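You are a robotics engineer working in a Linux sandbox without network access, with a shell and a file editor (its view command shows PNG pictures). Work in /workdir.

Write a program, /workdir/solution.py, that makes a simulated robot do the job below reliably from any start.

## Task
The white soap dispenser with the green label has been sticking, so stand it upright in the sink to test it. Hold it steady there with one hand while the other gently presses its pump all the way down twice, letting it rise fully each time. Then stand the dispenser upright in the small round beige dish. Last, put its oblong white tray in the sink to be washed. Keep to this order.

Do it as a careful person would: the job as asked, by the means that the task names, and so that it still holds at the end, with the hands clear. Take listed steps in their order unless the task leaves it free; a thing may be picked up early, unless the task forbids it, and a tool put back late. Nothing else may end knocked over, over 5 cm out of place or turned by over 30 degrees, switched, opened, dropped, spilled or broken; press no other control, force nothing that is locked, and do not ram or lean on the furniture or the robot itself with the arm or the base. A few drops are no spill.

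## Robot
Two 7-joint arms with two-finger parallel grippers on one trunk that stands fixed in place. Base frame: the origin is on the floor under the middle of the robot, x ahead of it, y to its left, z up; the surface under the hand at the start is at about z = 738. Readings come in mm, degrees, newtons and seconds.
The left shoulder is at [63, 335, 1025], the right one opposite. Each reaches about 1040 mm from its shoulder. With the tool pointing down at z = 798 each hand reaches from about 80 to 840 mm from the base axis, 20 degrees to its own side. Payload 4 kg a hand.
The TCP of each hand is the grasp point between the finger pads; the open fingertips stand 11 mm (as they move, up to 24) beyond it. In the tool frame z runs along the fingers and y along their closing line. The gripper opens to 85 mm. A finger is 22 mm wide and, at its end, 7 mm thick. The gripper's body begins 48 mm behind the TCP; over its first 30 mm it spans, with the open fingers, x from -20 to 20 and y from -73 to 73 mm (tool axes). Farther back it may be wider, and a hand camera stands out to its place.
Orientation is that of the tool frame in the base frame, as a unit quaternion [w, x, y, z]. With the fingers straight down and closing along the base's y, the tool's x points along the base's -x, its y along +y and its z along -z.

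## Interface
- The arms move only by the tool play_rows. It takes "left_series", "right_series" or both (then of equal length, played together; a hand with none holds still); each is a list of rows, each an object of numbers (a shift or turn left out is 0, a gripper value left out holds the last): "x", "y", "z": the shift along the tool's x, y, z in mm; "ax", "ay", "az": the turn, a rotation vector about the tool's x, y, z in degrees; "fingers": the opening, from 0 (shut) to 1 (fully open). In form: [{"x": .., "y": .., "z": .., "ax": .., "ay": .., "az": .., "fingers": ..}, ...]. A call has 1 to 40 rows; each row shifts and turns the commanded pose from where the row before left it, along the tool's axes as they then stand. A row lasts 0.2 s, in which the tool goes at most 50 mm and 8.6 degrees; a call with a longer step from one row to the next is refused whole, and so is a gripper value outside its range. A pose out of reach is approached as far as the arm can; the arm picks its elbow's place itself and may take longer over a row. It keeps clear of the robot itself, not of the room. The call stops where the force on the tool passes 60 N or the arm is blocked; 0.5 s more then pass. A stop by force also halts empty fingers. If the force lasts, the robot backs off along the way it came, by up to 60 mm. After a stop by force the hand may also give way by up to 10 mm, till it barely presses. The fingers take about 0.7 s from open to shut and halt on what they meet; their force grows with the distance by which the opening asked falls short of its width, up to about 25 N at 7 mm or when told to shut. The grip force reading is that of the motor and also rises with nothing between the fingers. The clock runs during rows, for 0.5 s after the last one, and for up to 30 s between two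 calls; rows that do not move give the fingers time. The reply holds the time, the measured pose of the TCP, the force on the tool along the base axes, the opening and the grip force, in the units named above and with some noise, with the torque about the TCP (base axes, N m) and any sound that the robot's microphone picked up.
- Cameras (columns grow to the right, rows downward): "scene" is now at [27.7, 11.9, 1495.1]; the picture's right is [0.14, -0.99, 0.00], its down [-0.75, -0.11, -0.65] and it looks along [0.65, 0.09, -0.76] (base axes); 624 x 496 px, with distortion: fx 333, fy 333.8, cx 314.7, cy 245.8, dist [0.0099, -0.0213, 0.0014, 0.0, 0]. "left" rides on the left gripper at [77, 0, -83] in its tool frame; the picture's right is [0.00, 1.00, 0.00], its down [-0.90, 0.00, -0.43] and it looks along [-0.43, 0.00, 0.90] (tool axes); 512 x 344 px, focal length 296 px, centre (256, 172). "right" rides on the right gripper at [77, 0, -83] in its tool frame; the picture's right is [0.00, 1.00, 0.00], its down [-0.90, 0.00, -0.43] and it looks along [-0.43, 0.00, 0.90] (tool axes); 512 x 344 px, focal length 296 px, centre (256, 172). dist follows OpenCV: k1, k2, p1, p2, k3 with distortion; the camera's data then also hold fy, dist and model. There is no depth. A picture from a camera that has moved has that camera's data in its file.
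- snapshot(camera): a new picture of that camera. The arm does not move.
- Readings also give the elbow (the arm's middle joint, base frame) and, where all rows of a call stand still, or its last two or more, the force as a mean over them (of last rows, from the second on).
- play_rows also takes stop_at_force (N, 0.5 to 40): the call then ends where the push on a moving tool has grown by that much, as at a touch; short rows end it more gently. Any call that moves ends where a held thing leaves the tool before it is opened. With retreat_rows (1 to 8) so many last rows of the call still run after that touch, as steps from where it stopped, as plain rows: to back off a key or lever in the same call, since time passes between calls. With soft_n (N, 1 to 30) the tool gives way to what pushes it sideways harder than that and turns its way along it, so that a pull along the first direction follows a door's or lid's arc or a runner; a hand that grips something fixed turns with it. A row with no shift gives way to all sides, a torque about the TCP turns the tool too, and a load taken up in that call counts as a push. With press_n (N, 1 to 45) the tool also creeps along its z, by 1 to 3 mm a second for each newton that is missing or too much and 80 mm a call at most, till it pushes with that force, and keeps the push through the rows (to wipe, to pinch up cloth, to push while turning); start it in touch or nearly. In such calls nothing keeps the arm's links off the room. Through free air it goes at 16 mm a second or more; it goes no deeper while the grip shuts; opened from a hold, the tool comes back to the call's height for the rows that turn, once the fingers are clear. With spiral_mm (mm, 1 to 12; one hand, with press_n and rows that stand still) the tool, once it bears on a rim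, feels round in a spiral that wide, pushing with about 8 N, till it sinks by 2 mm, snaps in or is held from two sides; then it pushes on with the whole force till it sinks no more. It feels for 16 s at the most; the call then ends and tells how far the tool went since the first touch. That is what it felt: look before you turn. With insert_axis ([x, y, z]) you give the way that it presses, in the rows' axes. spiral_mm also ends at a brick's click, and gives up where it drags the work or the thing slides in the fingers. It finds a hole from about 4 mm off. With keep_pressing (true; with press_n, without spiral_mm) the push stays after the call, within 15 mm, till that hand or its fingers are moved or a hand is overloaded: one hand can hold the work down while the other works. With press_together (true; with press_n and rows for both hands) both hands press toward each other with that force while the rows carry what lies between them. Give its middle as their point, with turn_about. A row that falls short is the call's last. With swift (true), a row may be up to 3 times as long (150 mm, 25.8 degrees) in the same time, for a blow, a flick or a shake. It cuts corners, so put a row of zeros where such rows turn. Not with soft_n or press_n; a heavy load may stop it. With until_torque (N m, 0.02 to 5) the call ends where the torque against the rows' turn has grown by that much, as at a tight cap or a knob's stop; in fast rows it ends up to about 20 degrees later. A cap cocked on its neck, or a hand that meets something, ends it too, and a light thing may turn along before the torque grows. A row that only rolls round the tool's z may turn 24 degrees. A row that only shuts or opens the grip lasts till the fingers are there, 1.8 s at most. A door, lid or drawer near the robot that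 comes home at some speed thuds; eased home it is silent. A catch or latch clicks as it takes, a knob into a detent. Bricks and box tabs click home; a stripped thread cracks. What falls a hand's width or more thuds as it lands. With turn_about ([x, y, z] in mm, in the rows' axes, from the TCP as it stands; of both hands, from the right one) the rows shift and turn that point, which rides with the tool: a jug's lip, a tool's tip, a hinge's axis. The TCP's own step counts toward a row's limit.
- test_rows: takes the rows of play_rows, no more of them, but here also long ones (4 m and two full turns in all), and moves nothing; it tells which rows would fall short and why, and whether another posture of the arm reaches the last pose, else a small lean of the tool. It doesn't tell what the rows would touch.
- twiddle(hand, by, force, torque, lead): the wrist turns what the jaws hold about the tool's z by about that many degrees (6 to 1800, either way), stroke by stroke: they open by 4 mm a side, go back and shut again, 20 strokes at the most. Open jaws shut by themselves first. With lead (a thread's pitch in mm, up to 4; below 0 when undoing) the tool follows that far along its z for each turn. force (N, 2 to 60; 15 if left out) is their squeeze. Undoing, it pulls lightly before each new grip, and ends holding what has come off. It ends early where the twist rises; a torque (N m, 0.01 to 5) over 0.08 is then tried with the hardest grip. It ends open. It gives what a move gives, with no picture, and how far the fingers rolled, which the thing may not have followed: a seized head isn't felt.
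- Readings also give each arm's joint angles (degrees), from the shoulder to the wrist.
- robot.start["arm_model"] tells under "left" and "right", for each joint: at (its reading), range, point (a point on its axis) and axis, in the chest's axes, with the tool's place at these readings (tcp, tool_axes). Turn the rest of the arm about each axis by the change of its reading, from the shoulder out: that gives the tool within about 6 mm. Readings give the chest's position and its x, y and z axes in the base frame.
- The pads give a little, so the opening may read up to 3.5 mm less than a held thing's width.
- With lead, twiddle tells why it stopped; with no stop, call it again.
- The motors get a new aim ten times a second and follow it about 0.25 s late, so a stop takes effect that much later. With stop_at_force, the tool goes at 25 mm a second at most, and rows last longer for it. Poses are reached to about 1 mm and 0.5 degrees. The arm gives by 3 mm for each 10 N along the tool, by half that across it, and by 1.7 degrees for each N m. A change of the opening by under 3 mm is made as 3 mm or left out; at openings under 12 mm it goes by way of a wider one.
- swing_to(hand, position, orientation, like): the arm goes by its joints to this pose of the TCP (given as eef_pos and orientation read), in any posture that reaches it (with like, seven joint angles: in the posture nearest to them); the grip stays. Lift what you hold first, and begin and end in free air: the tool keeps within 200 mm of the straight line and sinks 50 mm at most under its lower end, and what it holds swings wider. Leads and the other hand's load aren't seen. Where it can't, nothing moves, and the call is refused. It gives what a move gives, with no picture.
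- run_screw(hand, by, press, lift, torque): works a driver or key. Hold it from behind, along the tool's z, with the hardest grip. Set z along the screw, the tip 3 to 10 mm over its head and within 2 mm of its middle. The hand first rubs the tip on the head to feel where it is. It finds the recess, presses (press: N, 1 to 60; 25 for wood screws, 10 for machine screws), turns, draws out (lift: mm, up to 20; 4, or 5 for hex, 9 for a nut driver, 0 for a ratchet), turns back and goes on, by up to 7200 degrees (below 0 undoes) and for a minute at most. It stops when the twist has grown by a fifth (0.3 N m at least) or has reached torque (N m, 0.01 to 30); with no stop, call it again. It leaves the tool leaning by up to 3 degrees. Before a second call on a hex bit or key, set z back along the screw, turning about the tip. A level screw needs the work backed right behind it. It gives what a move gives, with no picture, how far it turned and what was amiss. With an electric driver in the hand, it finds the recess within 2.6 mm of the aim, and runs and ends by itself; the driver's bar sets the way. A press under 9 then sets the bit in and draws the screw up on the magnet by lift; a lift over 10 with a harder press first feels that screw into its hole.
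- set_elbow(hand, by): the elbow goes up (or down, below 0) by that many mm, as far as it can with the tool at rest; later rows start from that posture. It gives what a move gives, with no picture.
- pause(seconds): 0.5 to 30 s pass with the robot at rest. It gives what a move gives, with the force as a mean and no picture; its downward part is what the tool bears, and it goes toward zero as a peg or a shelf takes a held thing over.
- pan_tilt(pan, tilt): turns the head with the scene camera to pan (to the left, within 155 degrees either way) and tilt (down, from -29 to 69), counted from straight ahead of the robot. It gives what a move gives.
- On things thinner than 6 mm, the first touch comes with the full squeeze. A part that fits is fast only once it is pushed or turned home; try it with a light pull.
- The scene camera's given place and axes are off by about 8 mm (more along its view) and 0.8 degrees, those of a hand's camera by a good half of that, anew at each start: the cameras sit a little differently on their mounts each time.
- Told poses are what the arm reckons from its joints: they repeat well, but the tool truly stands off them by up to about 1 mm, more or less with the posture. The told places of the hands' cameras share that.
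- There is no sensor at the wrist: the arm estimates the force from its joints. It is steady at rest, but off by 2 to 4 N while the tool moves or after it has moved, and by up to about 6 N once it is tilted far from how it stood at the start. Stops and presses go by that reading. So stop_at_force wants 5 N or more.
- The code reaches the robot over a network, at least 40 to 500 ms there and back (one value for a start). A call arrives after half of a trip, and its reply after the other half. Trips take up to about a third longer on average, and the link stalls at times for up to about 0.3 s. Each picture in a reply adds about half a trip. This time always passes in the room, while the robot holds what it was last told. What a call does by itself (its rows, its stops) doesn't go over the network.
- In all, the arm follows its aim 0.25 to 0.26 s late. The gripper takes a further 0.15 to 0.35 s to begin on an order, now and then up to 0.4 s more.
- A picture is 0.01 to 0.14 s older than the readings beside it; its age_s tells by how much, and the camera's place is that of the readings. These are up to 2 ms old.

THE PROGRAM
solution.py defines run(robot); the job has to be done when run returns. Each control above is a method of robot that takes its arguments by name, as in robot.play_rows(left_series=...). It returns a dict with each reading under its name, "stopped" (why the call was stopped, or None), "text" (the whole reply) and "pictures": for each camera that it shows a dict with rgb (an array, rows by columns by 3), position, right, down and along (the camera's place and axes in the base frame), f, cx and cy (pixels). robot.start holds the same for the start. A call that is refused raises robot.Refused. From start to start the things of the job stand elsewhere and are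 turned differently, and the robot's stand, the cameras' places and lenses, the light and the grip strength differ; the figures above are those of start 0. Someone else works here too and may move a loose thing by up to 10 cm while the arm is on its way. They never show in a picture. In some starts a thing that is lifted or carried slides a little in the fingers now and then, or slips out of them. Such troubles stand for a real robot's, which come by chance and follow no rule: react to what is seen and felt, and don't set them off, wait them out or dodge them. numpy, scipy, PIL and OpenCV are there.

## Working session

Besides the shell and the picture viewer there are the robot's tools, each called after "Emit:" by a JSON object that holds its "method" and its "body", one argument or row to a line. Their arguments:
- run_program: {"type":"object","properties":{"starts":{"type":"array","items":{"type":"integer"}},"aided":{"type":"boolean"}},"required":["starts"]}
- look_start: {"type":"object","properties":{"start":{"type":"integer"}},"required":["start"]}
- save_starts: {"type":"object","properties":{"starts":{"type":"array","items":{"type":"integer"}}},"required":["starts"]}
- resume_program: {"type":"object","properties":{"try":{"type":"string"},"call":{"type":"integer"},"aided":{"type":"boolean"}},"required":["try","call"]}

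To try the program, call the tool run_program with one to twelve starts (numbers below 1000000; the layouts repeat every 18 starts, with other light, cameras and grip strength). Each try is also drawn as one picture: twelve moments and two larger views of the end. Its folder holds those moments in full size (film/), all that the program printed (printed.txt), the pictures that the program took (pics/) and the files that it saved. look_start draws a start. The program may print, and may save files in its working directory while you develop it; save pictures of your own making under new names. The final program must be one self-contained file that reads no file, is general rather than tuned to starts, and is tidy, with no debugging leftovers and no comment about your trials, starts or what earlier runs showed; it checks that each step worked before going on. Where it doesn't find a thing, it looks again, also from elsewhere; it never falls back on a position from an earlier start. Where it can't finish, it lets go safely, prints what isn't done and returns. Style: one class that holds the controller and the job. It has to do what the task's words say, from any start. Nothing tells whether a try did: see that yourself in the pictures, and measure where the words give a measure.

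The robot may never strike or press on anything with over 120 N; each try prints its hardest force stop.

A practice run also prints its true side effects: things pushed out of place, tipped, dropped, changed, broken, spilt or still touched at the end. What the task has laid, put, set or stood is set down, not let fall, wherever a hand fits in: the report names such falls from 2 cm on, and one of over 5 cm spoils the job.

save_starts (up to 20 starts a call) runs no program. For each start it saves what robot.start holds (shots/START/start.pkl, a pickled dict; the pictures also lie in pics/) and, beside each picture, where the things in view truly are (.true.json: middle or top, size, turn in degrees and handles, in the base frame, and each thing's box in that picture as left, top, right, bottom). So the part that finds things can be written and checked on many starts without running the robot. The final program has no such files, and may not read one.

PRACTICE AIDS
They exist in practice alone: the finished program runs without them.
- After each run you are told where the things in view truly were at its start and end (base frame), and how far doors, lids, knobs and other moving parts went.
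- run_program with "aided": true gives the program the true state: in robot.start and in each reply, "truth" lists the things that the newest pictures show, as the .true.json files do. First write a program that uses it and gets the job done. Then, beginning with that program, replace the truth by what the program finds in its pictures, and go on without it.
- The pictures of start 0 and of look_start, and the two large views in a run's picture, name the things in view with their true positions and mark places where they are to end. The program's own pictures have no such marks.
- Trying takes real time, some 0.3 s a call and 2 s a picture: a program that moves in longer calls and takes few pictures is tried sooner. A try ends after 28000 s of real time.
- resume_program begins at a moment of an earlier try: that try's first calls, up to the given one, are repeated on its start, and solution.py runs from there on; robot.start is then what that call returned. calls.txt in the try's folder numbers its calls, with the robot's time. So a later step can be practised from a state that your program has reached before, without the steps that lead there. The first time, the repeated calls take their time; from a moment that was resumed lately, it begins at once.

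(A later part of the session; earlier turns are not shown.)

```bash
cd /workdir; cat > dev/lib0.py <<'E'
import numpy as np, pickle, cv2
from scipy.spatial.transform import Rotation as Rot

def aim(az, pitch, top=False):
    a, p = np.radians([az, pitch])
    z = np.array([np.cos(p)*np.cos(a), np.cos(p)*np.sin(a), -np.sin(p)])
    x = np.array([np.sin(p)*np.cos(a), np.sin(p)*np.sin(a), np.cos(p)]) * (1 if top else -1)
    return np.column_stack([x, np.cross(z, x), z])

class X:
    def __init__(s, robot):
        s.r = robot; s.last = dict(robot.start); s.log=[]
    def upd(s, rep):
        s.last.update(rep); return rep
    def pose(s, h):
        q = s.last[h+'_orientation']
        return np.array(s.last[h+'_eef_pos'], float), Rot.from_quat([*q[1:], q[0]]).as_matrix()
    def rows(s, h, way, mm=40, deg=7.5, fingers=None):
        p, R = s.pose(h); rows=[]
        for p1, R1 in way:
            p1 = np.array(p1, float); R1 = R if R1 is None else R1
            w = Rot.from_matrix(R.T@R1).as_rotvec()
            n = int(max(1, np.ceil(np.linalg.norm(p1-p)/mm), np.ceil(np.degrees(np.linalg.norm(w))/deg)))
            d = (p1-p)/n
            for i in range(n):
                l = R.T@d
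                row = dict(zip(['x','y','z','ax','ay','az'], map(float,[*l, *np.degrees(w/n)])))
                if fingers is not None: row['fingers']=fingers
                rows.append(row); R = R@Rot.from_rotvec(w/n).as_matrix()
            p = p1
        return rows
    def go(s, h, *way, mm=40, deg=7.5, fingers=None, **kw):
        rows = s.rows(h, way, mm, deg, fingers)
        for i in range(0, len(rows), 40):
            rep = s.upd(s.r.play_rows(**{h+'_series': rows[i:i+40]}, **kw))
            if rep['stopped']: break
        s.show(h, way[-1][0], rep)
        return rep
    def show(s,h,goal,rep):
        print(h,'t',rep['time_s'],'goal',np.round(goal,1),'at',rep[h+'_eef_pos'],'F',rep[h+'_contact_force'],'M',rep[h+'_moment'],'gap',rep[h+'_finger_gap'],rep[h+'_gripper_force'],'q',rep[h+'_joint angles'],'el',rep[h+'_elbow'],'stop',rep['stopped'], list(rep.get('pictures',{})))
    def grip(s,h,f,n=1):
        rep=s.upd(s.r.play_rows(**{h+'_series':[{'fingers':f}]*n})); s.show(h,[0,0,0],rep); return rep
    def snap(s, c, name=None):
        rep = s.r.snapshot(camera=c); s.upd(rep)
        if name: pickle.dump(rep, open(name+'.pkl','wb'))
        return rep
    def look(s, h, target, az, pitch, dist, top=False, name=None):
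        R = aim(az, pitch + (-25.5 if top else 25.5), top)
        cam = np.array(target) - dist*(R@np.array([-.43,0,.9]))
        p = cam - R@np.array([77,0,-83.])
        s.go(h,(p,R)); return s.snap(h,name)
E
cat > dev/e1.py <<'E'
def run(robot):
    x = X(robot)
    T={t['name']:t for t in robot.start['truth']} if isinstance(robot.start['truth'],list) else robot.start['truth']
    print(T)
    D=np.array([750,75,1000.])
    rep=x.go('right',([330,-330,1250],None))
    print(rep['text'])
    x.go('left',([330,330,1250],None))
    rep=x.snap('scene','s0'); print(rep['text'], rep.keys())
    x.look('left',D,0,25,330,name='a0')
    x.look('left',D,0,10,230,name='a1')
    x.look('left',D,-30,15,230,name='a2')
    x.look('left',D,-50,15,260,name='a3')
    x.look('left',D,20,15,230,name='a4')
    x.look('left',D+[0,0,50],0,5,190,name='a5')
    x.look('left',D+[0,-20,0],0,45,260,name='a6')
    x.look('left',[750,30,930],0,55,330,name='a7')
    x.look('left',[421,497,930],0,64,300,name='a8')
    x.look('left',[421,497,930],0,40,250,name='a9')
    x.look('left',[512,-50,738],0,64,420,name='a10')
    x.snap('scene','s1')
E
cat dev/lib0.py dev/e1.py > solution.py
```

```text
(no output)
```

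Emit:
{"method": "run_program", "body": {
  "starts": [0],
  "aided": true
}}

```text
start 0: the program ran to its end; ended at 33 s after 26 calls; force stops 0; side effects: none; picture: runs/002_start0/film.png
truly, at the start (base frame, mm): soap dispenser middle [750.0, 75.0, 991.0], turned -90.0 degrees; kitchen sink top [512.0, -160.0, 738.0], turned 0.0 degrees; soap dispenser pump middle [750.0, 85.0, 1081.0], slid to -0.0 (shut 0.0, open 13.0); spoon dish middle [421.0, 497.0, 929.0], turned -145.0 degrees; soap tray middle [750.0, 30.0, 928.0], turned 0.0 degrees; faucet spout middle [683.0, -289.0, 1228.0], turned to 60.0 degrees (shut 0.0, open 60.0)
truly, at the end (base frame, mm): soap dispenser middle [750.0, 75.0, 991.0], turned -90.0 degrees; kitchen sink top [512.0, -160.0, 738.0], turned 0.0 degrees; soap dispenser pump middle [750.0, 85.0, 1081.0], slid to -0.0 (shut 0.0, open 13.0); spoon dish middle [421.0, 497.0, 929.0], turned -145.0 degrees; soap tray middle [750.0, 30.0, 928.0], turned 0.0 degrees; left tip-out tray middle [247.0, 88.0, 747.0], turned to -0.0 degrees (shut 0.0, open 40.0); faucet spout middle [683.0, -289.0, 1228.0], turned to 60.0 degrees (shut 0.0, open 60.0); faucet lever middle [740.0, -283.0, 998.0], turned to 0.0 degrees (shut 0.0, open 45.0); right tip-out tray middle [247.0, -346.0, 747.0], turned to -0.0 degrees (shut 0.0, open 40.0); sink stopper middle [750.0, 205.0, 933.0], turned 0.0 degrees
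truly, parts that move: soap dispenser pump slides from 0 (shut) to 13 (open) mm: -0 at the start, -0 to -0 on the way, -0 at the end; faucet spout turns from 0 (shut) to 60 (open) degrees: 60 at the start, 60 to 60 on the way, 60 at the end; sink window left crank turns from 0 (shut) to 720 (open) degrees: 0 at the start, 0 to 0 on the way, 0 at the end; faucet lever turns from 0 (shut) to 45 (open) degrees: 0 at the start, 0 to 0 on the way, 0 at the end; left tip-out tray turns from 0 (shut) to 40 (open) degrees: -0 at the start, -0 to -0 on the way, -0 at the end; right tip-out tray turns from 0 (shut) to 40 (open) degrees: -0 at the start, -0 to -0 on the way, -0 at the end
.8, 329.8, 1250.3] F [-0.5, 0.3, 0.0] M [-0.33, -0.03, 0.18] gap 85.1 0.0 q [46.7, -5.6, 40.4, 72.7, 3.9, 111.6, 175.1] el [39.1, 361.9, 1444.2] stop None []
taken dict_keys(['stopped', 'text', 'taken', 'truth', 'pictures'])
left t 7.6 goal [ 563.8   75.  1123.8] at [564.2, 76.4, 1122.7] F [-0.8, 0.6, -0.4] M [-0.14, 0.01, -0.14] gap 85.1 0.1 q [60.8, 13.2, 27.2, 91.5, 22.7, 46.0, 132.4] el [113.1, 247.0, 1434.0] stop None []
left t 9.0 goal [ 636.3   75.  1054.2] at [635.9, 74.6, 1054.6] F [1.4, 0.5, 1.2] M [-0.25, 0.39, -0.49] gap 85.1 0.1 q [70.4, 25.9, 45.8, 104.7, 46.7, 13.6, 103.1] el [129.8, 156.0, 1400.9] stop None []
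left t 11.4 goal [ 656.   129.3 1063.9] at [655.9, 129.6, 1064.3] F [2.8, 1.5, 1.0] M [-0.09, 0.52, -0.44] gap 85.1 0.2 q [-21.5, 24.8, -47.1, 101.5, 31.6, 13.4, 167.2] el [218.0, 400.0, 1409.1] stop None []
left t 13.3 goal [ 661.7  180.3 1071.6] at [662.1, 180.5, 1072.2] F [2.6, 1.7, 0.0] M [-0.41, 0.39, -0.57] gap 85.1 0.1 q [-42.2, 70.6, -109.3, 90.2, 73.1, 58.7, 175.5] el [343.0, 605.9, 1170.0] stop None []
left t 16.4 goal [ 648.    37.9 1063.9] at [648.4, 37.4, 1063.1] F [-1.3, -0.1, 1.5] M [-0.29, 0.22, -0.3] gap 85.1 0.0 q [19.5, 42.1, -49.4, 76.2, 81.9, 80.3, 79.1] el [325.1, 244.0, 1340.2] stop None []
left t 18.0 goal [ 671.8   75.  1090.6] at [672.6, 75.0, 1091.0] F [0.0, 0.6, 1.9] M [-0.16, 0.45, -0.45] gap 85.1 0.0 q [1.2, 32.8, -53.6, 98.0, 98.7, 55.2, 78.5] el [284.0, 333.1, 1380.8] stop None []
left t 20.3 goal [ 666.8   55.  1130.7] at [666.5, 54.6, 1130.2] F [0.1, 0.1, 1.0] M [-0.18, 0.24, -0.06] gap 85.1 0.0 q [13.0, 48.3, -62.6, 35.0, 58.6, 96.6, 137.1] el [363.9, 269.0, 1309.1] stop None []
left t 21.8 goal [ 650.7   30.  1130.4] at [651.4, 33.6, 1130.2] F [-1.2, 0.3, 1.4] M [-0.24, 0.04, -0.11] gap 85.1 0.2 q [27.9, 56.2, -57.4, 3.6, 61.5, 112.5, 151.2] el [370.0, 175.0, 1264.0] stop None []
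left t 26.1 goal [ 367.4  497.  1116.5] at [366.6, 496.3, 1116.2] F [-0.6, 0.1, 0.0] M [-0.16, 0.06, 0.05] gap 85.1 0.0 q [-82.7, 42.3, -109.9, 87.6, 41.2, 104.4, 159.1] el [82.0, 608.0, 1340.3] stop None []
left t 27.7 goal [ 334.4  497.  1046.6] at [335.2, 496.8, 1047.5] F [-0.6, 0.7, -0.5] M [-0.27, -0.09, -0.22] gap 85.1 0.0 q [-107.5, 55.6, -130.1, 119.4, 52.3, 79.3, 150.3] el [-59.1, 653.1, 1267.0] stop None []
left t 32.4 goal [ 405.8  -50.  1032.1] at [404.8, -49.4, 1033.0] F [-1.0, -0.2, -0.2] M [-0.01, -0.03, -0.01] gap 85.1 0.1 q [18.6, 40.4, -60.4, 69.4, 34.6, 88.2, 107.0] el [317.0, 253.0, 1349.0] stop None []
```

```bash
cd /workdir; ls -R runs/002_start0 | head -80; ls; cat runs/002_start0/calls.txt | head -30; head -c 5000 runs/002_start0/printed.txt
```

```text
runs/002_start0:
a0.pkl
a1.pkl
a10.pkl
a2.pkl
a3.pkl
a4.pkl
a5.pkl
a6.pkl
a7.pkl
a8.pkl
a9.pkl
calls.txt
film
film.png
pics
printed.txt
s0.pkl
s1.pkl
solution.py

runs/002_start0/film:
00_0s.png
01_5s.png
02_5s.png
03_11s.png
04_16s.png
05_16s.png
06_22s.png
07_22s.png
08_28s.png
09_33s.png
10_33s.png
11_33s.png

runs/002_start0/pics:
000_left.json
000_left.png
000_right.json
000_right.png
000_scene.json
000_scene.png
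003_scene.json
003_scene.png
005_left.json
005_left.png
007_left.json
007_left.png
010_left.json
010_left.png
012_left.json
012_left.png
015_left.json
015_left.png
017_left.json
017_left.png
019_left.json
019_left.png
022_left.json
022_left.png
024_left.json
024_left.png
027_left.json
027_left.png
029_left.json
029_left.png
030_scene.json
030_scene.png
dev
pics
runs
shots
solution.py
start0
view
1 2.9 s play_rows
2 4.8 s play_rows
3 4.9 s snapshot
4 7.6 s play_rows
5 7.7 s snapshot
6 9.0 s play_rows
7 9.1 s snapshot
8 11.4 s play_rows
9 11.5 s snapshot
10 13.3 s play_rows
11 13.4 s snapshot
12 16.4 s play_rows
13 16.5 s snapshot
14 18.0 s play_rows
15 18.1 s snapshot
16 20.3 s play_rows
17 20.4 s snapshot
18 21.8 s play_rows
19 21.9 s snapshot
20 26.1 s play_rows
21 26.1 s snapshot
22 27.7 s play_rows
23 27.8 s snapshot
24 32.4 s play_rows
25 32.5 s snapshot
26 32.6 s snapshot
{'soap dispenser': {'name': 'soap dispenser', 'centre': [750.0, 75.0, 991.0], 'size': [78.0, 50.0, 137.0], 'yaw': -90.0, 'tilt': 0, 'foot_top_z': [923.0, 1060.0]}, 'kitchen sink': {'name': 'kitchen sink', 'top': [512.0, -160.0, 738.0], 'size': [305.0, 680.0], 'yaw': 0.0}, 'soap dispenser pump': {'name': 'soap dispenser pump', 'centre': [750.0, 85.0, 1081.0], 'handles': [[750.0, 75.0, 1088.0]], 'moves': 'slides', 'axis': [0.0, 0.0, -1.0], 'now': -0.0, 'shut_open': [0.0, 13.0]}, 'spoon dish': {'name': 'spoon dish', 'centre': [421.0, 497.0, 929.0], 'size': [124.0, 118.0, 28.0], 'yaw': -145.0, 'tilt': 0, 'foot_top_z': [915.0, 943.0]}, 'soap tray': {'name': 'soap tray', 'centre': [750.0, 30.0, 928.0], 'size': [80.0, 200.0, 18.0], 'yaw': 0.0, 'tilt': 0, 'foot_top_z': [919.0, 937.0]}, 'faucet spout': {'name': 'faucet spout', 'centre': [683.0, -289.0, 1228.0], 'handles': [[687.0, -281.0, 1314.0]], 'moves':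 'turns', 'axis': [0.0, 0.0, 1.0], 'pivot': [740.0, -190.0, 919.0], 'now': 60.0, 'shut_open': [0.0, 60.0]}}
right t 2.9 goal [ 330 -330 1250] at [330.2, -329.3, 1250.0] F [-0.6, 1.6, 2.0] M [-0.24, -0.11, 0.01] gap 85.1 0.1 q [45.5, -5.4, 39.5, 72.7, 3.7, 111.5, 175.3] el [40.0, -360.0, 1443.9] stop None []
time_s: 2.9
left_eef_pos: [319.1, 199.0, 1247.9]
left_orientation: [0.0, 0.0, 1.0, 0.0]
left_contact_force: [-0.3, -0.2, 0.0]
left_moment: [-0.26, 0.07, 0.03]
left_finger_gap: 85.1
left_gripper_force: 0.1
left_joint angles: [32.3, -0.6, 5.6, 69.8, 0.1, 110.9, 153.4]
left_elbow: [59.9, 337.0, 1446.1]
right_eef_pos: [330.2, -329.3, 1250.0]
right_orientation: [-0.001, 0.0, 1.0, 0.0]
right_contact_force: [-0.6, 1.6, 2.0]
right_moment: [-0.24, -0.11, 0.01]
right_finger_gap: 85.1
right_gripper_force: 0.1
right_joint angles: [45.5, -5.4, 39.5, 72.7, 3.7, 111.5, 175.3]
right_elbow: [40.0, -360.0, 1443.9]
right joints allow a turn about the tool's z of: [350.0, 0.0]
chest position: [0.1, -0.1, 1024.8]
chest axes: [[1.0, 0.0, 0.0], [0.0, 1.0, 0.0], [0.0, 0.0, 1.0]]
head pan, tilt: [8.1, 49.2]
left t 4.8 goal [ 330  330 1250] at [329.8, 329.8, 1250.3] F [-0.5, 0.3, 0.0] M [-0.33, -0.03, 0.18] gap 85.1 0.0 q [46.7, -5.6, 40.4, 72.7, 3.9, 111.6, 175.1] el [39.1, 361.9, 1444.2] stop None []
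taken dict_keys(['stopped', 'text', 'taken', 'truth', 'pictures'])
left t 7.6 goal [ 563.8   75.  1123.8] at [564.2, 76.4, 1122.7] F [-0.8, 0.6, -0.4] M [-0.14, 0.01, -0.14] gap 85.1 0.1 q [60.8, 13.2, 27.2, 91.5, 22.7, 46.0, 132.4] el [113.1, 247.0, 1434.0] stop None []
left t 9.0 goal [ 636.3   75.  1054.2] at [635.9, 74.6, 1054.6] F [1.4, 0.5, 1.2] M [-0.25, 0.39, -0.49] gap 85.1 0.1 q [70.4, 25.9, 45.8, 104.7, 46.7, 13.6, 103.1] el [129.8, 156.0, 1400.9] stop None []
left t 11.4 goal [ 656.   129.3 1063.9] at [655.9, 129.6, 1064.3] F [2.8, 1.5, 1.0] M [-0.09, 0.52, -0.44] gap 85.1 0.2 q [-21.5, 24.8, -47.1, 101.5, 31.6, 13.4, 167.2] el [218.0, 400.0, 1409.1] stop None []
left t 13.3 goal [ 661.7  180.3 1071.6] at [662.1, 180.5, 1072.2] F [2.6, 1.7, 0.0] M [-0.41, 0.39, -0.57] gap 85.1 0.1 q [-42.2, 70.6, -109.3, 90.2, 73.1, 58.7, 175.5] el [343.0, 605.9, 1170.0] stop None []
left t 16.4 goal [ 648.    37.9 1063.9] at [648.4, 37.4, 1063.1] F [-1.3, -0.1, 1.5] M [-0.29, 0.22, -0.3] gap 85.1 0.0 q [19.5, 42.1, -49.4, 76.2, 81.9, 80.3, 79.1] el [325.1, 244.0, 1340.2] stop None []
left t 18.0 goal [ 671.8   75.  1090.6] at [672.6, 75.0, 1091.0] F [0.0, 0.6, 1.9] M [-0.16, 0.45, -0.45] gap 85.1 0.0 q [1.2, 32.8, -53.6, 98.0, 98.7, 55.2, 78.5] el [284.0, 333.1, 1380.8] stop None []
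left t 20.3 goal [ 666.8   55.  1130.7] at [666.5, 54.6, 1130.2] F [0.1, 0.1, 1.0] M [-0.18, 0.24, -0.06] gap 85.1 0.0 q [13.0, 48.3, -62.6, 35.0, 58.6, 96.6, 137.1] el [363.9, 269.0, 1309.1] stop None []
left t 21.8 goal [ 650.7   30.  1130.4] at [651.4, 33.6, 1130.2] F [-1.2, 0.3, 1.4] M [-0.24, 0.04, -0.11] gap 85.1 0.2 q [27.9, 56.2, -57.4, 3.6, 61.5, 112.5, 151.2] el [370.0, 175.0, 1264.0] stop None []
left t 26.1 goal [ 367.4  497.  1116.5] at [366.6, 496.3, 1116.2] F [-0.6, 0.1, 0.0] M [-0.16, 0.06, 0.05] gap 85.1 0.0 q [-82.7, 42.3, -109.9, 87.6, 41.2, 104.4, 159.1] el [82.0, 608.0, 1340.3] stop None []
left t 27.7 goal [ 334.4  497.  1046.6] at [335.2, 496.8, 1047.5] F [-0.6, 0.7, -0.5] M [-0.27, -0.09, -0.22] gap 85.1 0.0 q [-107.5, 55.6, -130.1, 119.4, 52.3, 79.3, 150.3] el [-59.1, 653.1, 1267.0] stop None []
left t 32.4 goal [ 405.8  -50.  1032.1] at [404.8, -49.4, 1033.0] F [-1.0, -0.2, -0.2] M [-0.01, -0.03, -0.01] gap 85.1 0.1 q [18.6, 40.4, -60.4, 69.4, 34.6, 88.2, 107.0] el [317.0, 253.0, 1349.0] stop None []
```

View /workdir/runs/002_start0/film.png

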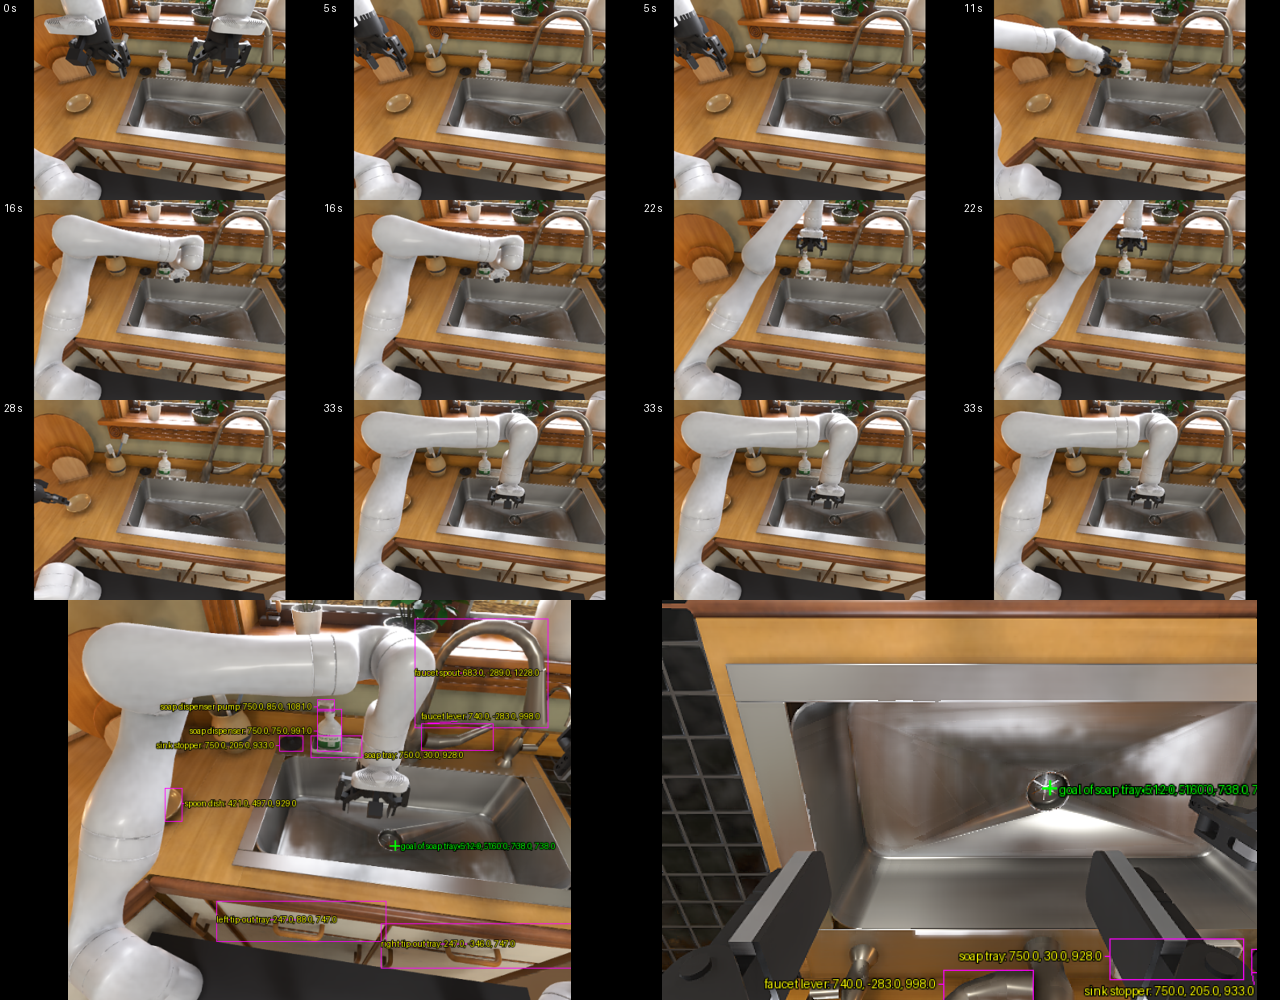

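```bash
cd /workdir; cat > dev/mont2.py <<'E'
import sys,pickle,cv2,numpy as np,glob
out=sys.argv[1]; cols=int(sys.argv[2]); sc=float(sys.argv[3])
ims=[]
for f in sys.argv[4:]:
    if f.endswith('.pkl'):
        r=pickle.load(open(f,'rb')); p=list(r['pictures'].values())[0]; im=p['rgb'][:,:,::-1]
        if p['down'][2]>0: im=im[::-1,::-1]
    else: im=cv2.imread(f)
    im=cv2.resize(np.ascontiguousarray(im),None,fx=sc,fy=sc,interpolation=cv2.INTER_CUBIC)
    cv2.putText(im,'/'.join(f.split('/')[-3:]).replace('runs/','').replace('pics/',''),(5,18),0,.55,(0,255,0),1)
    ims.append(im)
H=max(i.shape[0] for i in ims);W=max(i.shape[1] for i in ims)
ims=[np.pad(i,((0,H-i.shape[0]),(0,W-i.shape[1]),(0,0))) for i in ims]
while len(ims)%cols: ims.append(np.zeros_like(ims[0]))
cv2.imwrite(out,np.vstack([np.hstack(ims[i:i+cols]) for i in range(0,len(ims),cols)]))
E
r=runs/002_start0; python3 dev/mont2.py view/a.png 2 1.8 $r/a{1,2,3,5}.pkl;  python3 dev/mont2.py view/b.png 3 1.25 $r/a{0,4,6,7,8,9}.pkl; python3 dev/mont2.py view/c.png 1 2 $r/s0.pkl
```

```text
(no output)
```

View /workdir/view/a.png

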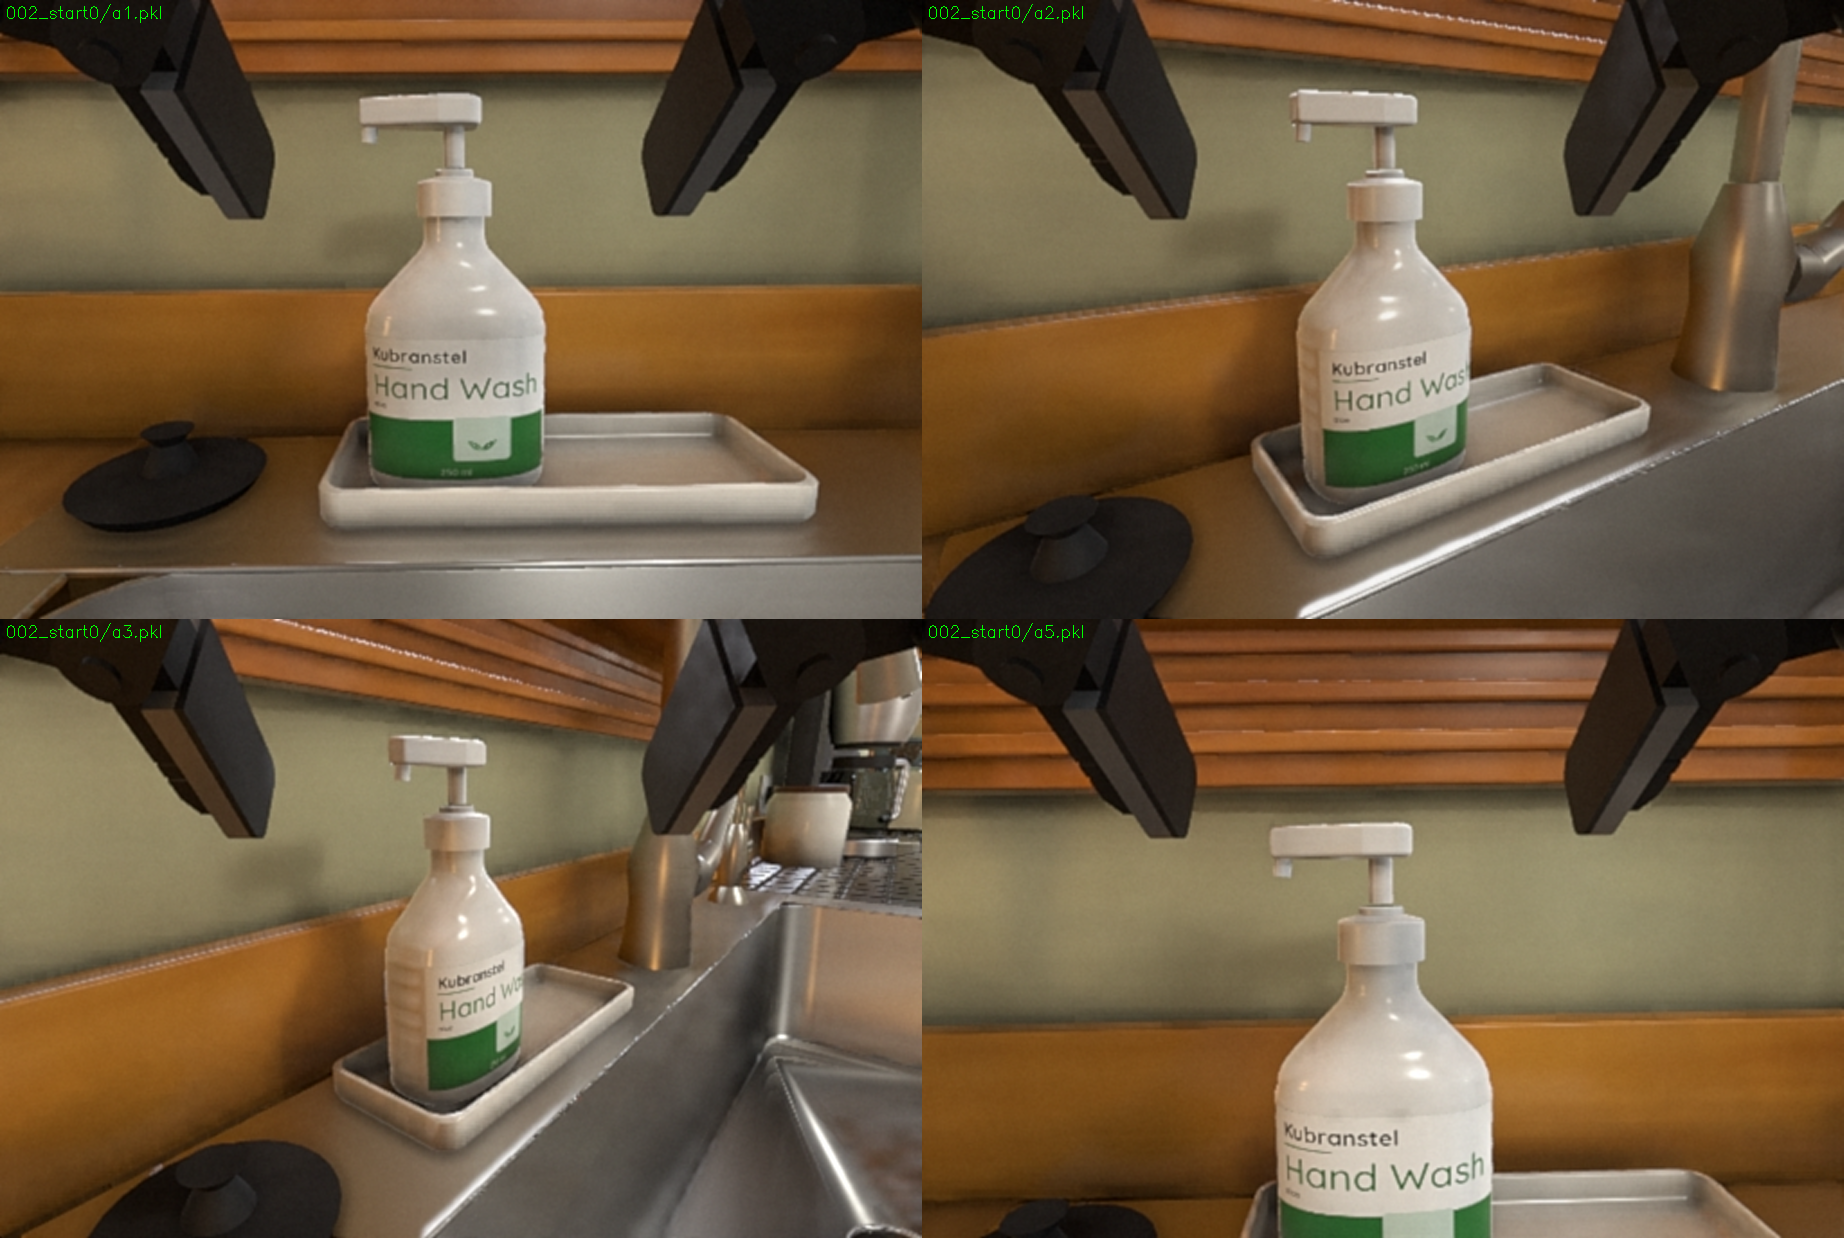

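View /workdir/view/b.png

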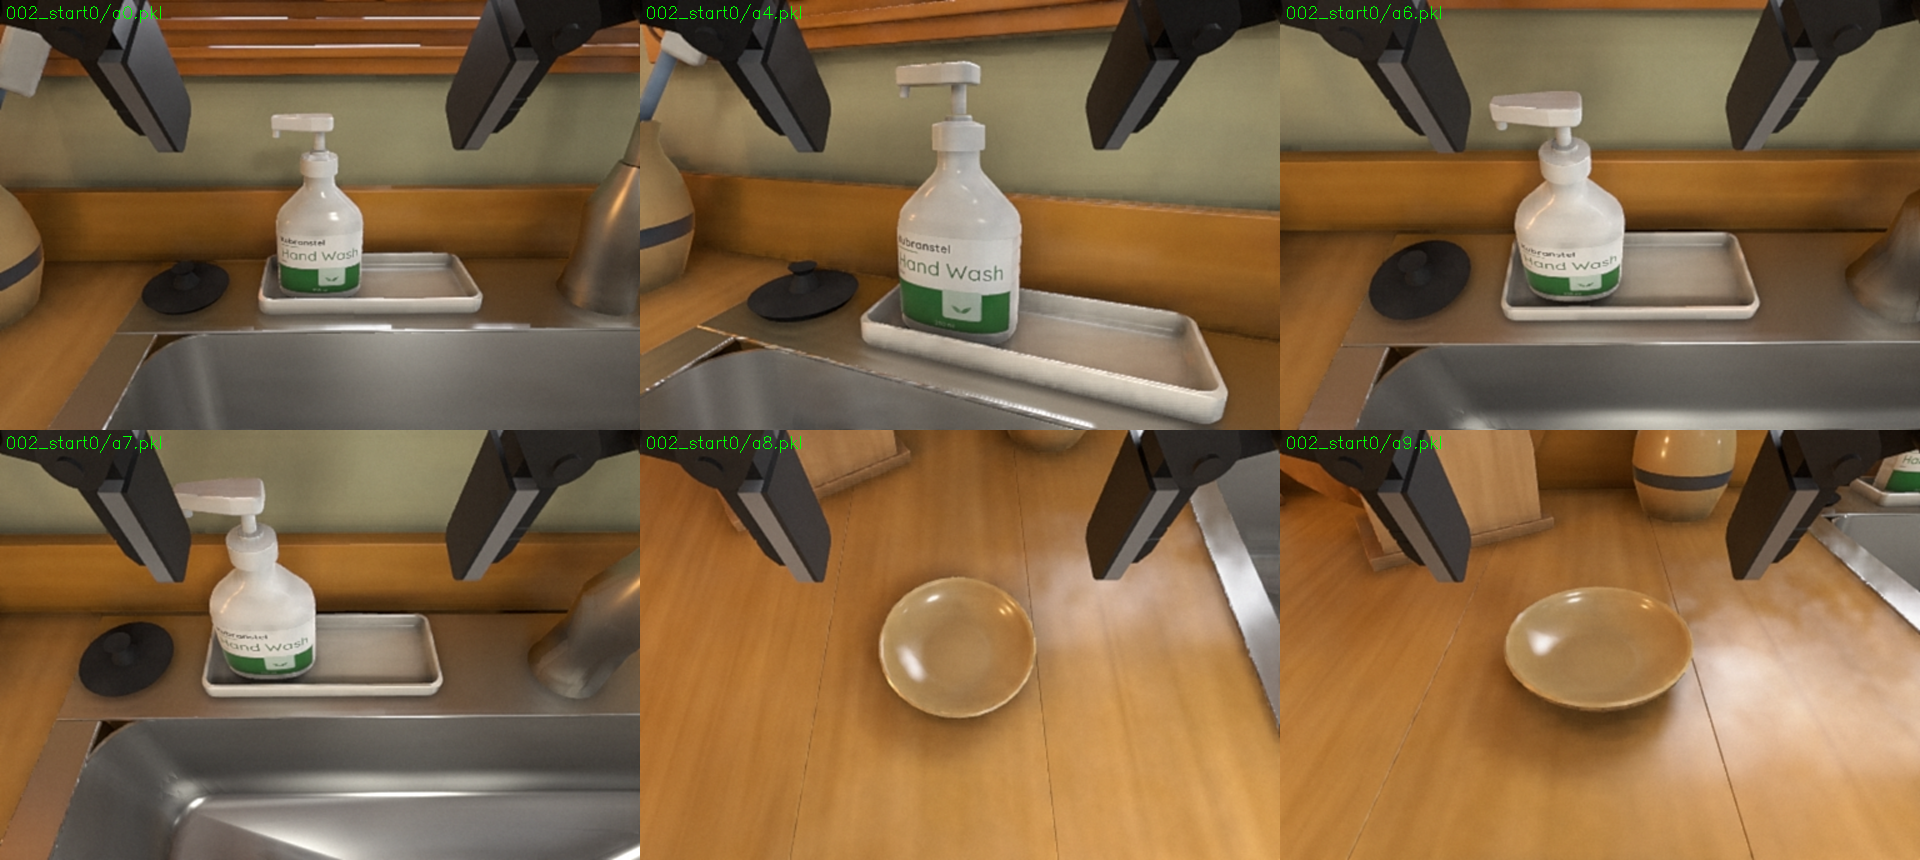

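View /workdir/view/c.png

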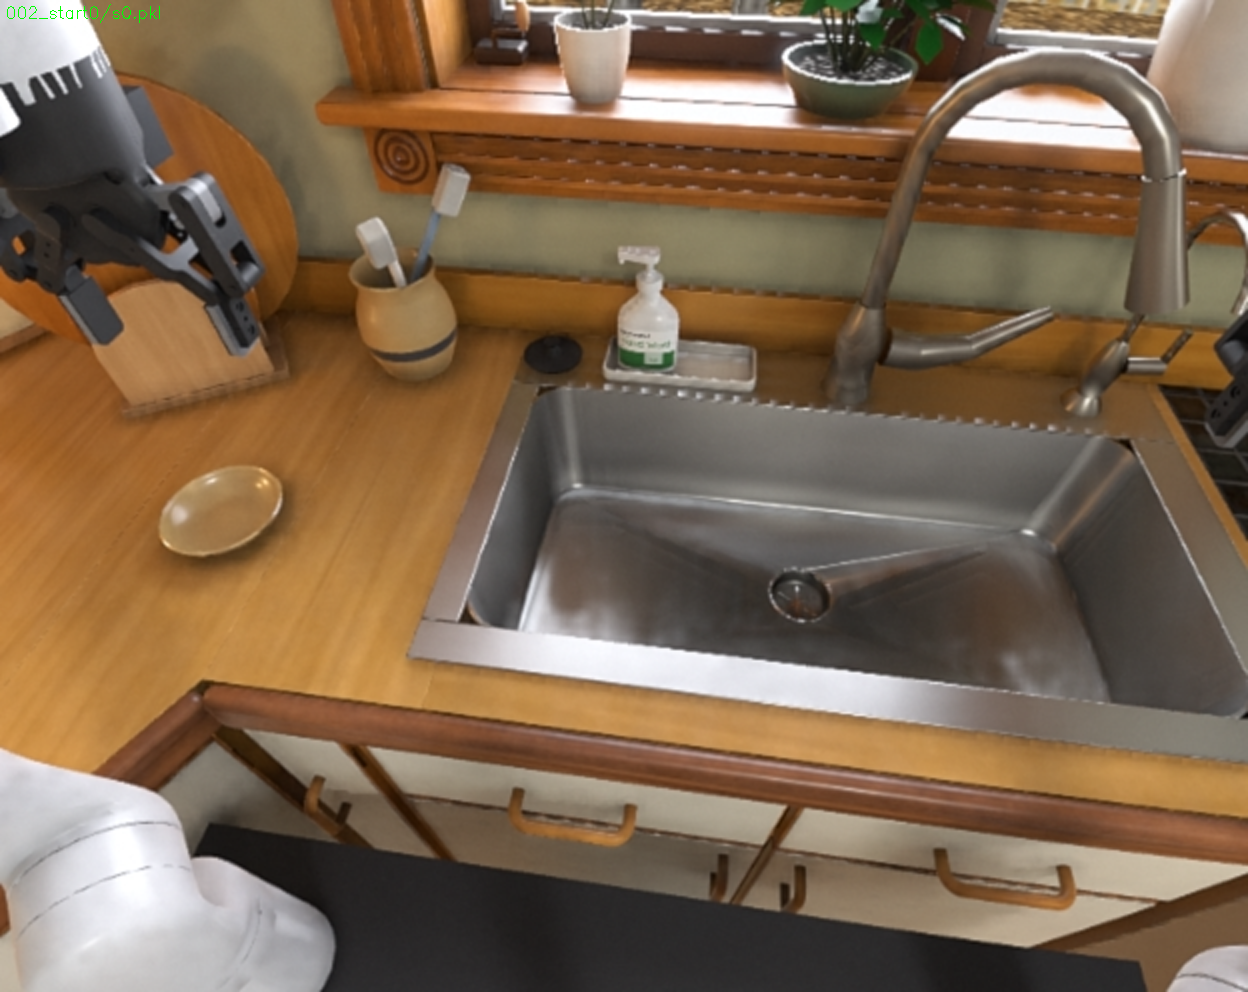

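```bash
cd /workdir; cat > dev/geo.py <<'E'
import pickle,cv2,numpy as np,json
def load(f):
    if f.endswith('.pkl'):
        r=pickle.load(open(f,'rb')); return list(r['pictures'].values())[0]
    p=json.load(open(f[:-4]+'.json')); p={k:(np.array(v) if isinstance(v,list) else v) for k,v in p.items()}
    p['rgb']=cv2.imread(f)[:,:,::-1].copy(); return p
def proj(p,P):
    d=np.asarray(P,float)-p['position']; z=d@p['along']; x=d@p['right']/z; y=d@p['down']/z
    if 'dist' in p:
        k1,k2,p1,p2,k3=p['dist']; r=x*x+y*y; g=1+k1*r+k2*r*r+k3*r**3
        x,y=x*g+2*p1*x*y+p2*(r+2*x*x), y*g+p1*(r+2*y*y)+2*p2*x*y
    return np.stack([x*p['f']+p['cx'],y*p.get('fy',p['f'])+p['cy']],-1)
def rect(p,o,u,v,ur,vr,s,grid=10,lab=True):
    U,V=np.meshgrid(np.arange(ur[0],ur[1],np.sign(ur[1]-ur[0])/s),np.arange(vr[0],vr[1],np.sign(vr[1]-vr[0])/s))
    q=proj(p,np.array(o,float)+U[...,None]*np.array(u)+V[...,None]*np.array(v)).astype('f')
    im=cv2.remap(np.ascontiguousarray(p['rgb'][:,:,::-1]),q[...,0]-.5,q[...,1]-.5,cv2.INTER_CUBIC)
    if grid:
        ov=im.copy()
        for g in range(int(np.ceil(min(ur)/grid))*grid,int(max(ur)),grid):
            c=int(abs(g-ur[0])*s); cv2.line(ov,(c,0),(c,9999),(255,255,0),1); cv2.putText(im,str(g),(c+1,10),0,.35,(0,255,0));cv2.putText(ov,str(g),(c+1,10),0,.35,(0,255,0))
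        for g in range(int(np.ceil(min(vr)/grid))*grid,int(max(vr)),grid):
            c=int(abs(g-vr[0])*s); cv2.line(ov,(0,c),(9999,c),(255,255,0),1); cv2.putText(im,str(g),(1,c-1),0,.35,(0,255,0));cv2.putText(ov,str(g),(1,c-1),0,.35,(0,255,0))
        im=cv2.addWeighted(im,.7,ov,.3,0)
    return im
E
cat > dev/t.py <<'E'
from geo import *
r='runs/002_start0/'
a=rect(load(r+'a5.pkl'),[750,75,923],[0,1,0],[0,0,1],(60,-60),(180,-10),5)
b=rect(load(r+'a1.pkl'),[750,75,923],[0,1,0],[0,0,1],(60,-60),(180,-10),5)
t=np.radians(-50)
c=rect(load(r+'a3.pkl'),[750,75,923],[-np.sin(t),np.cos(t),0],[0,0,1],(60,-60),(180,-10),5)
cv2.imwrite('view/a.png',np.hstack([a,b,c]))
cv2.imwrite('view/b.png',rect(load(r+'s0.pkl'),[0,0,919],[0,1,0],[1,0,0],(850,-650),(950,100),1.2,50))
E
PYTHONPATH=dev python3 dev/t.py
```

```text
Traceback (most recent call last):
  File "/workdir/dev/t.py", line 1, in <module>
    from geo import *
  File "/workdir/dev/geo.py", line 1, in <module>
    import pickle,cv2,numpy as np,json
ModuleNotFoundError: No module named 'cv2'
```

View /workdir/view/a.png

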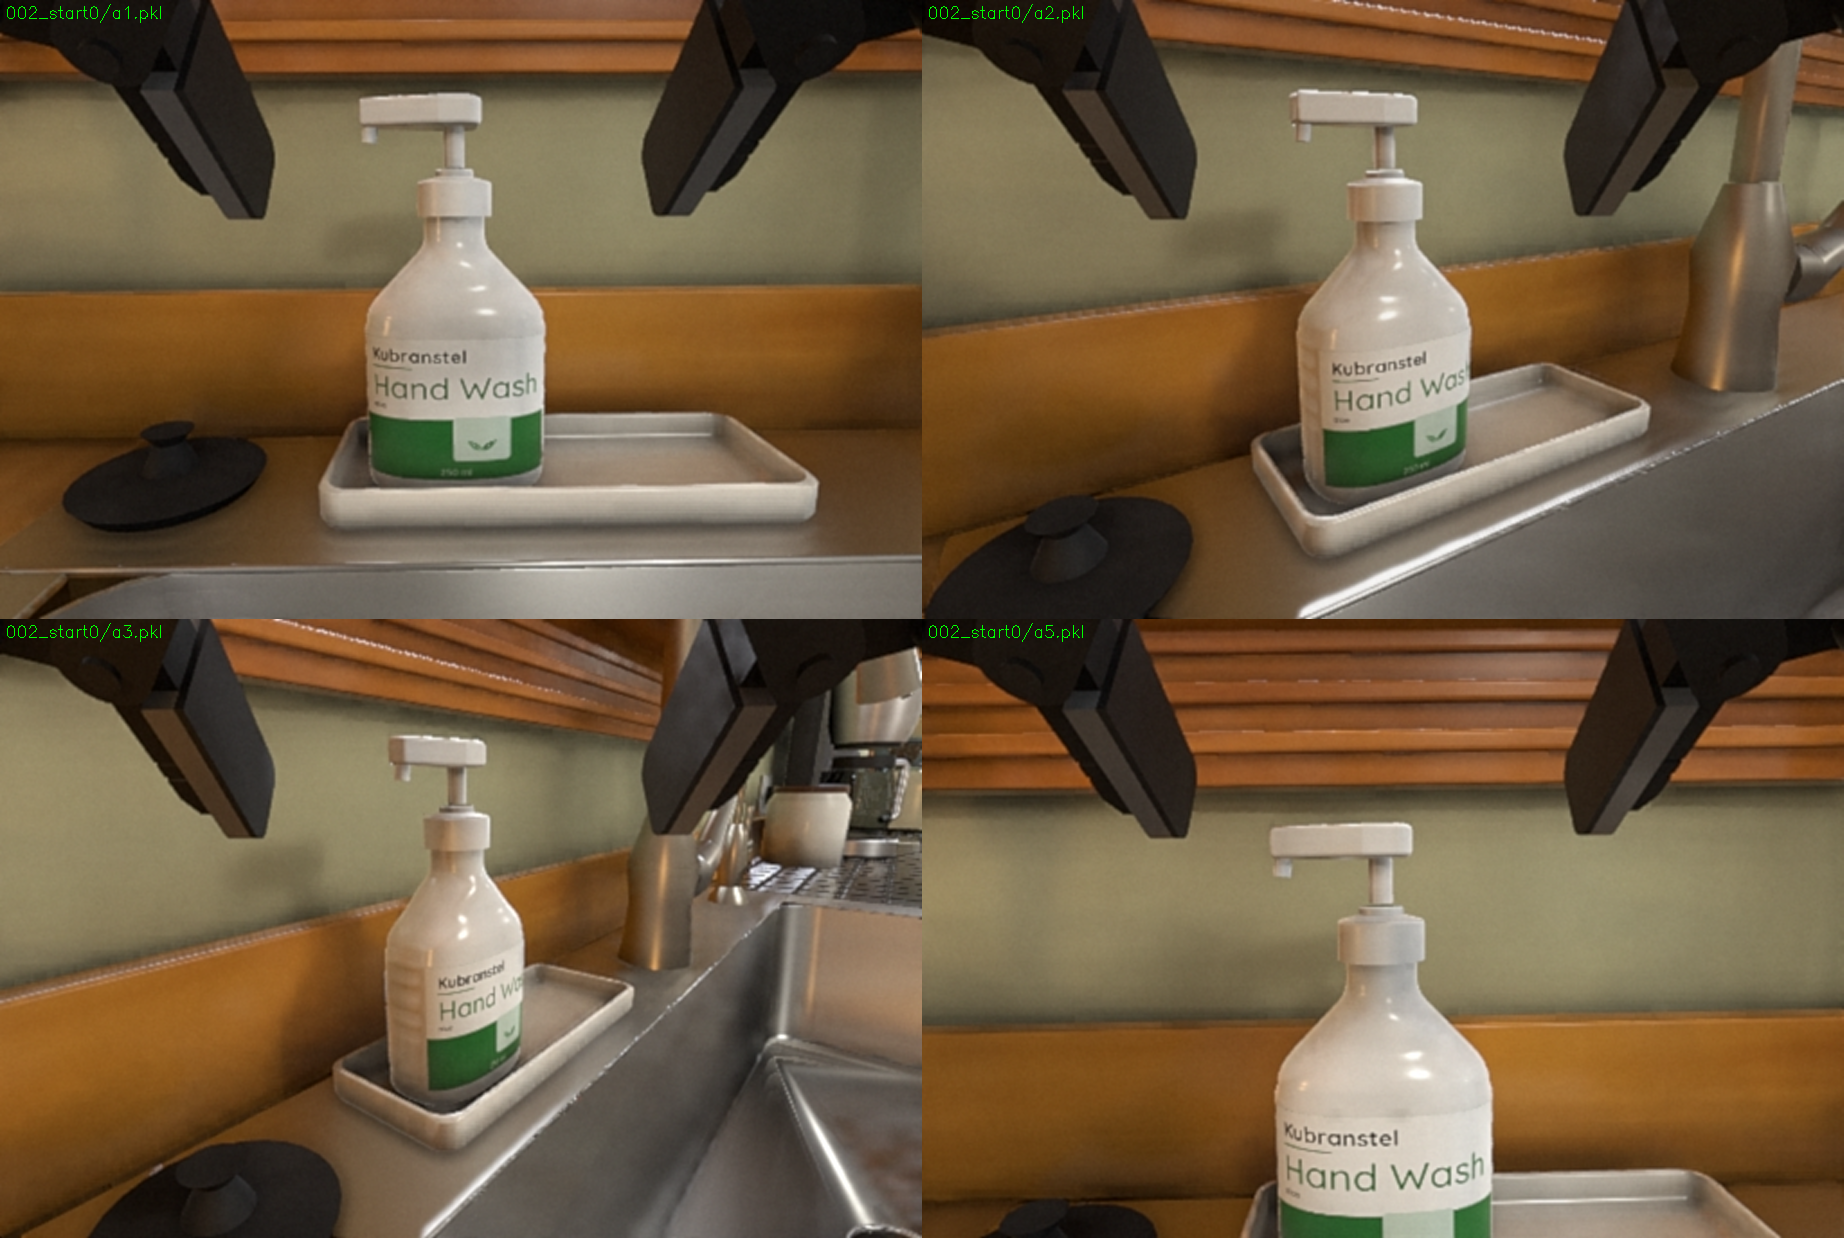

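View /workdir/view/b.png

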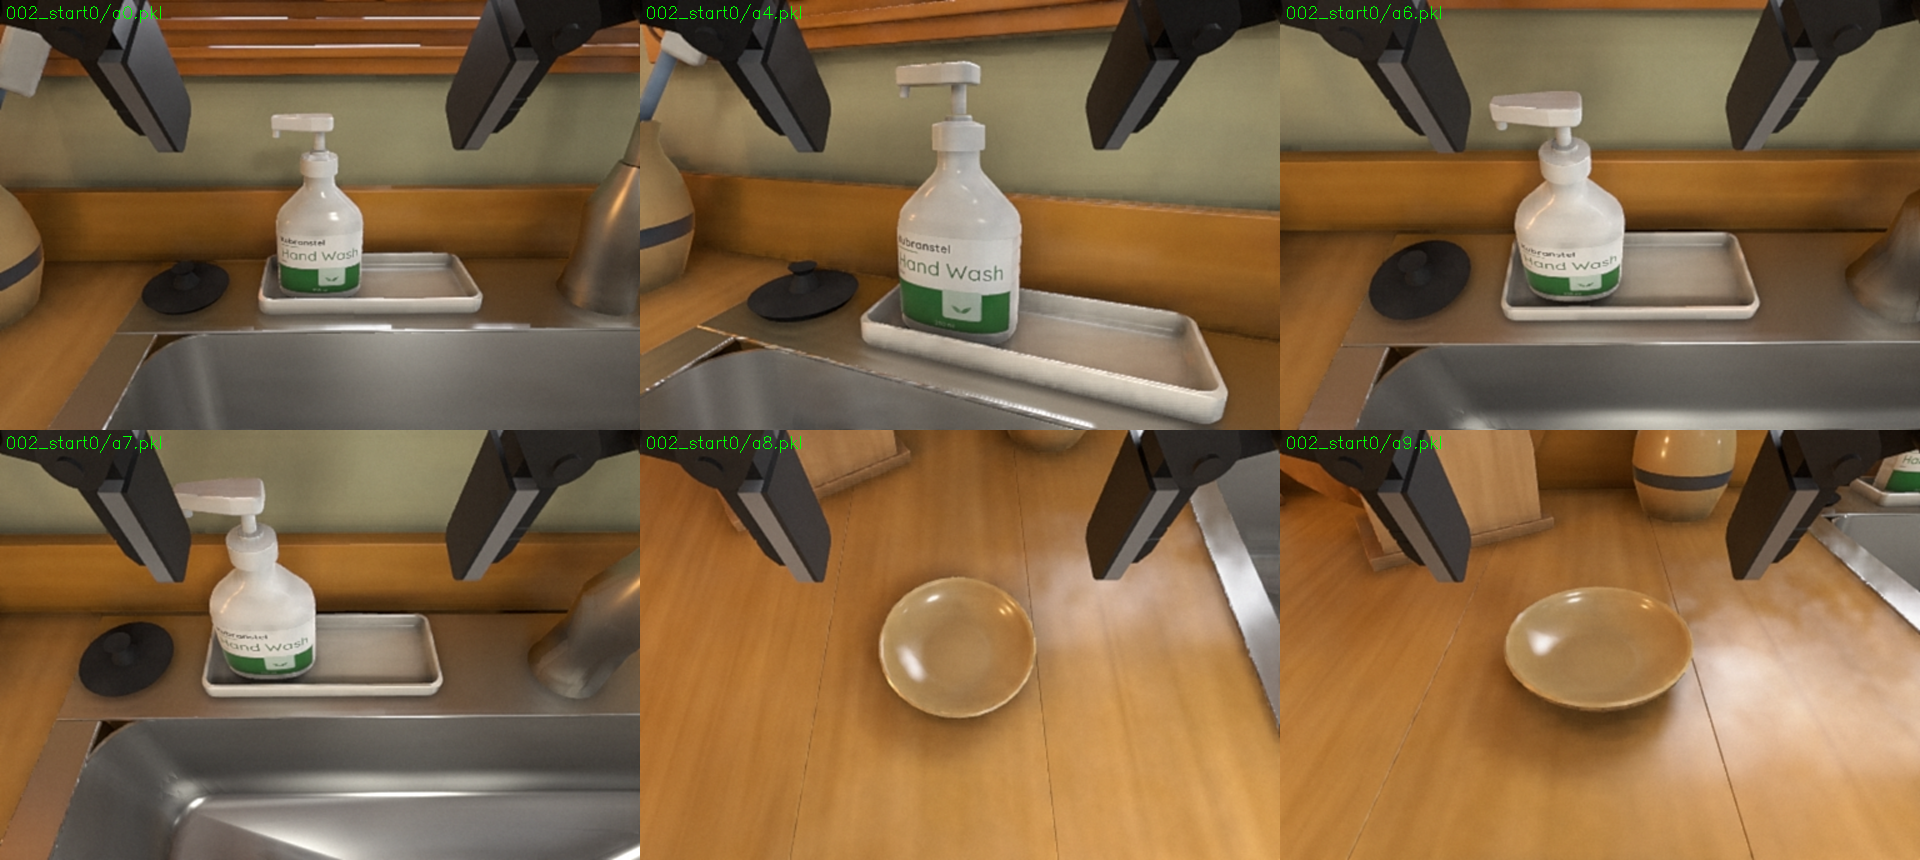

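```bash
cd /workdir; python3 dev/t.py && echo ok
```

```text
ok
```

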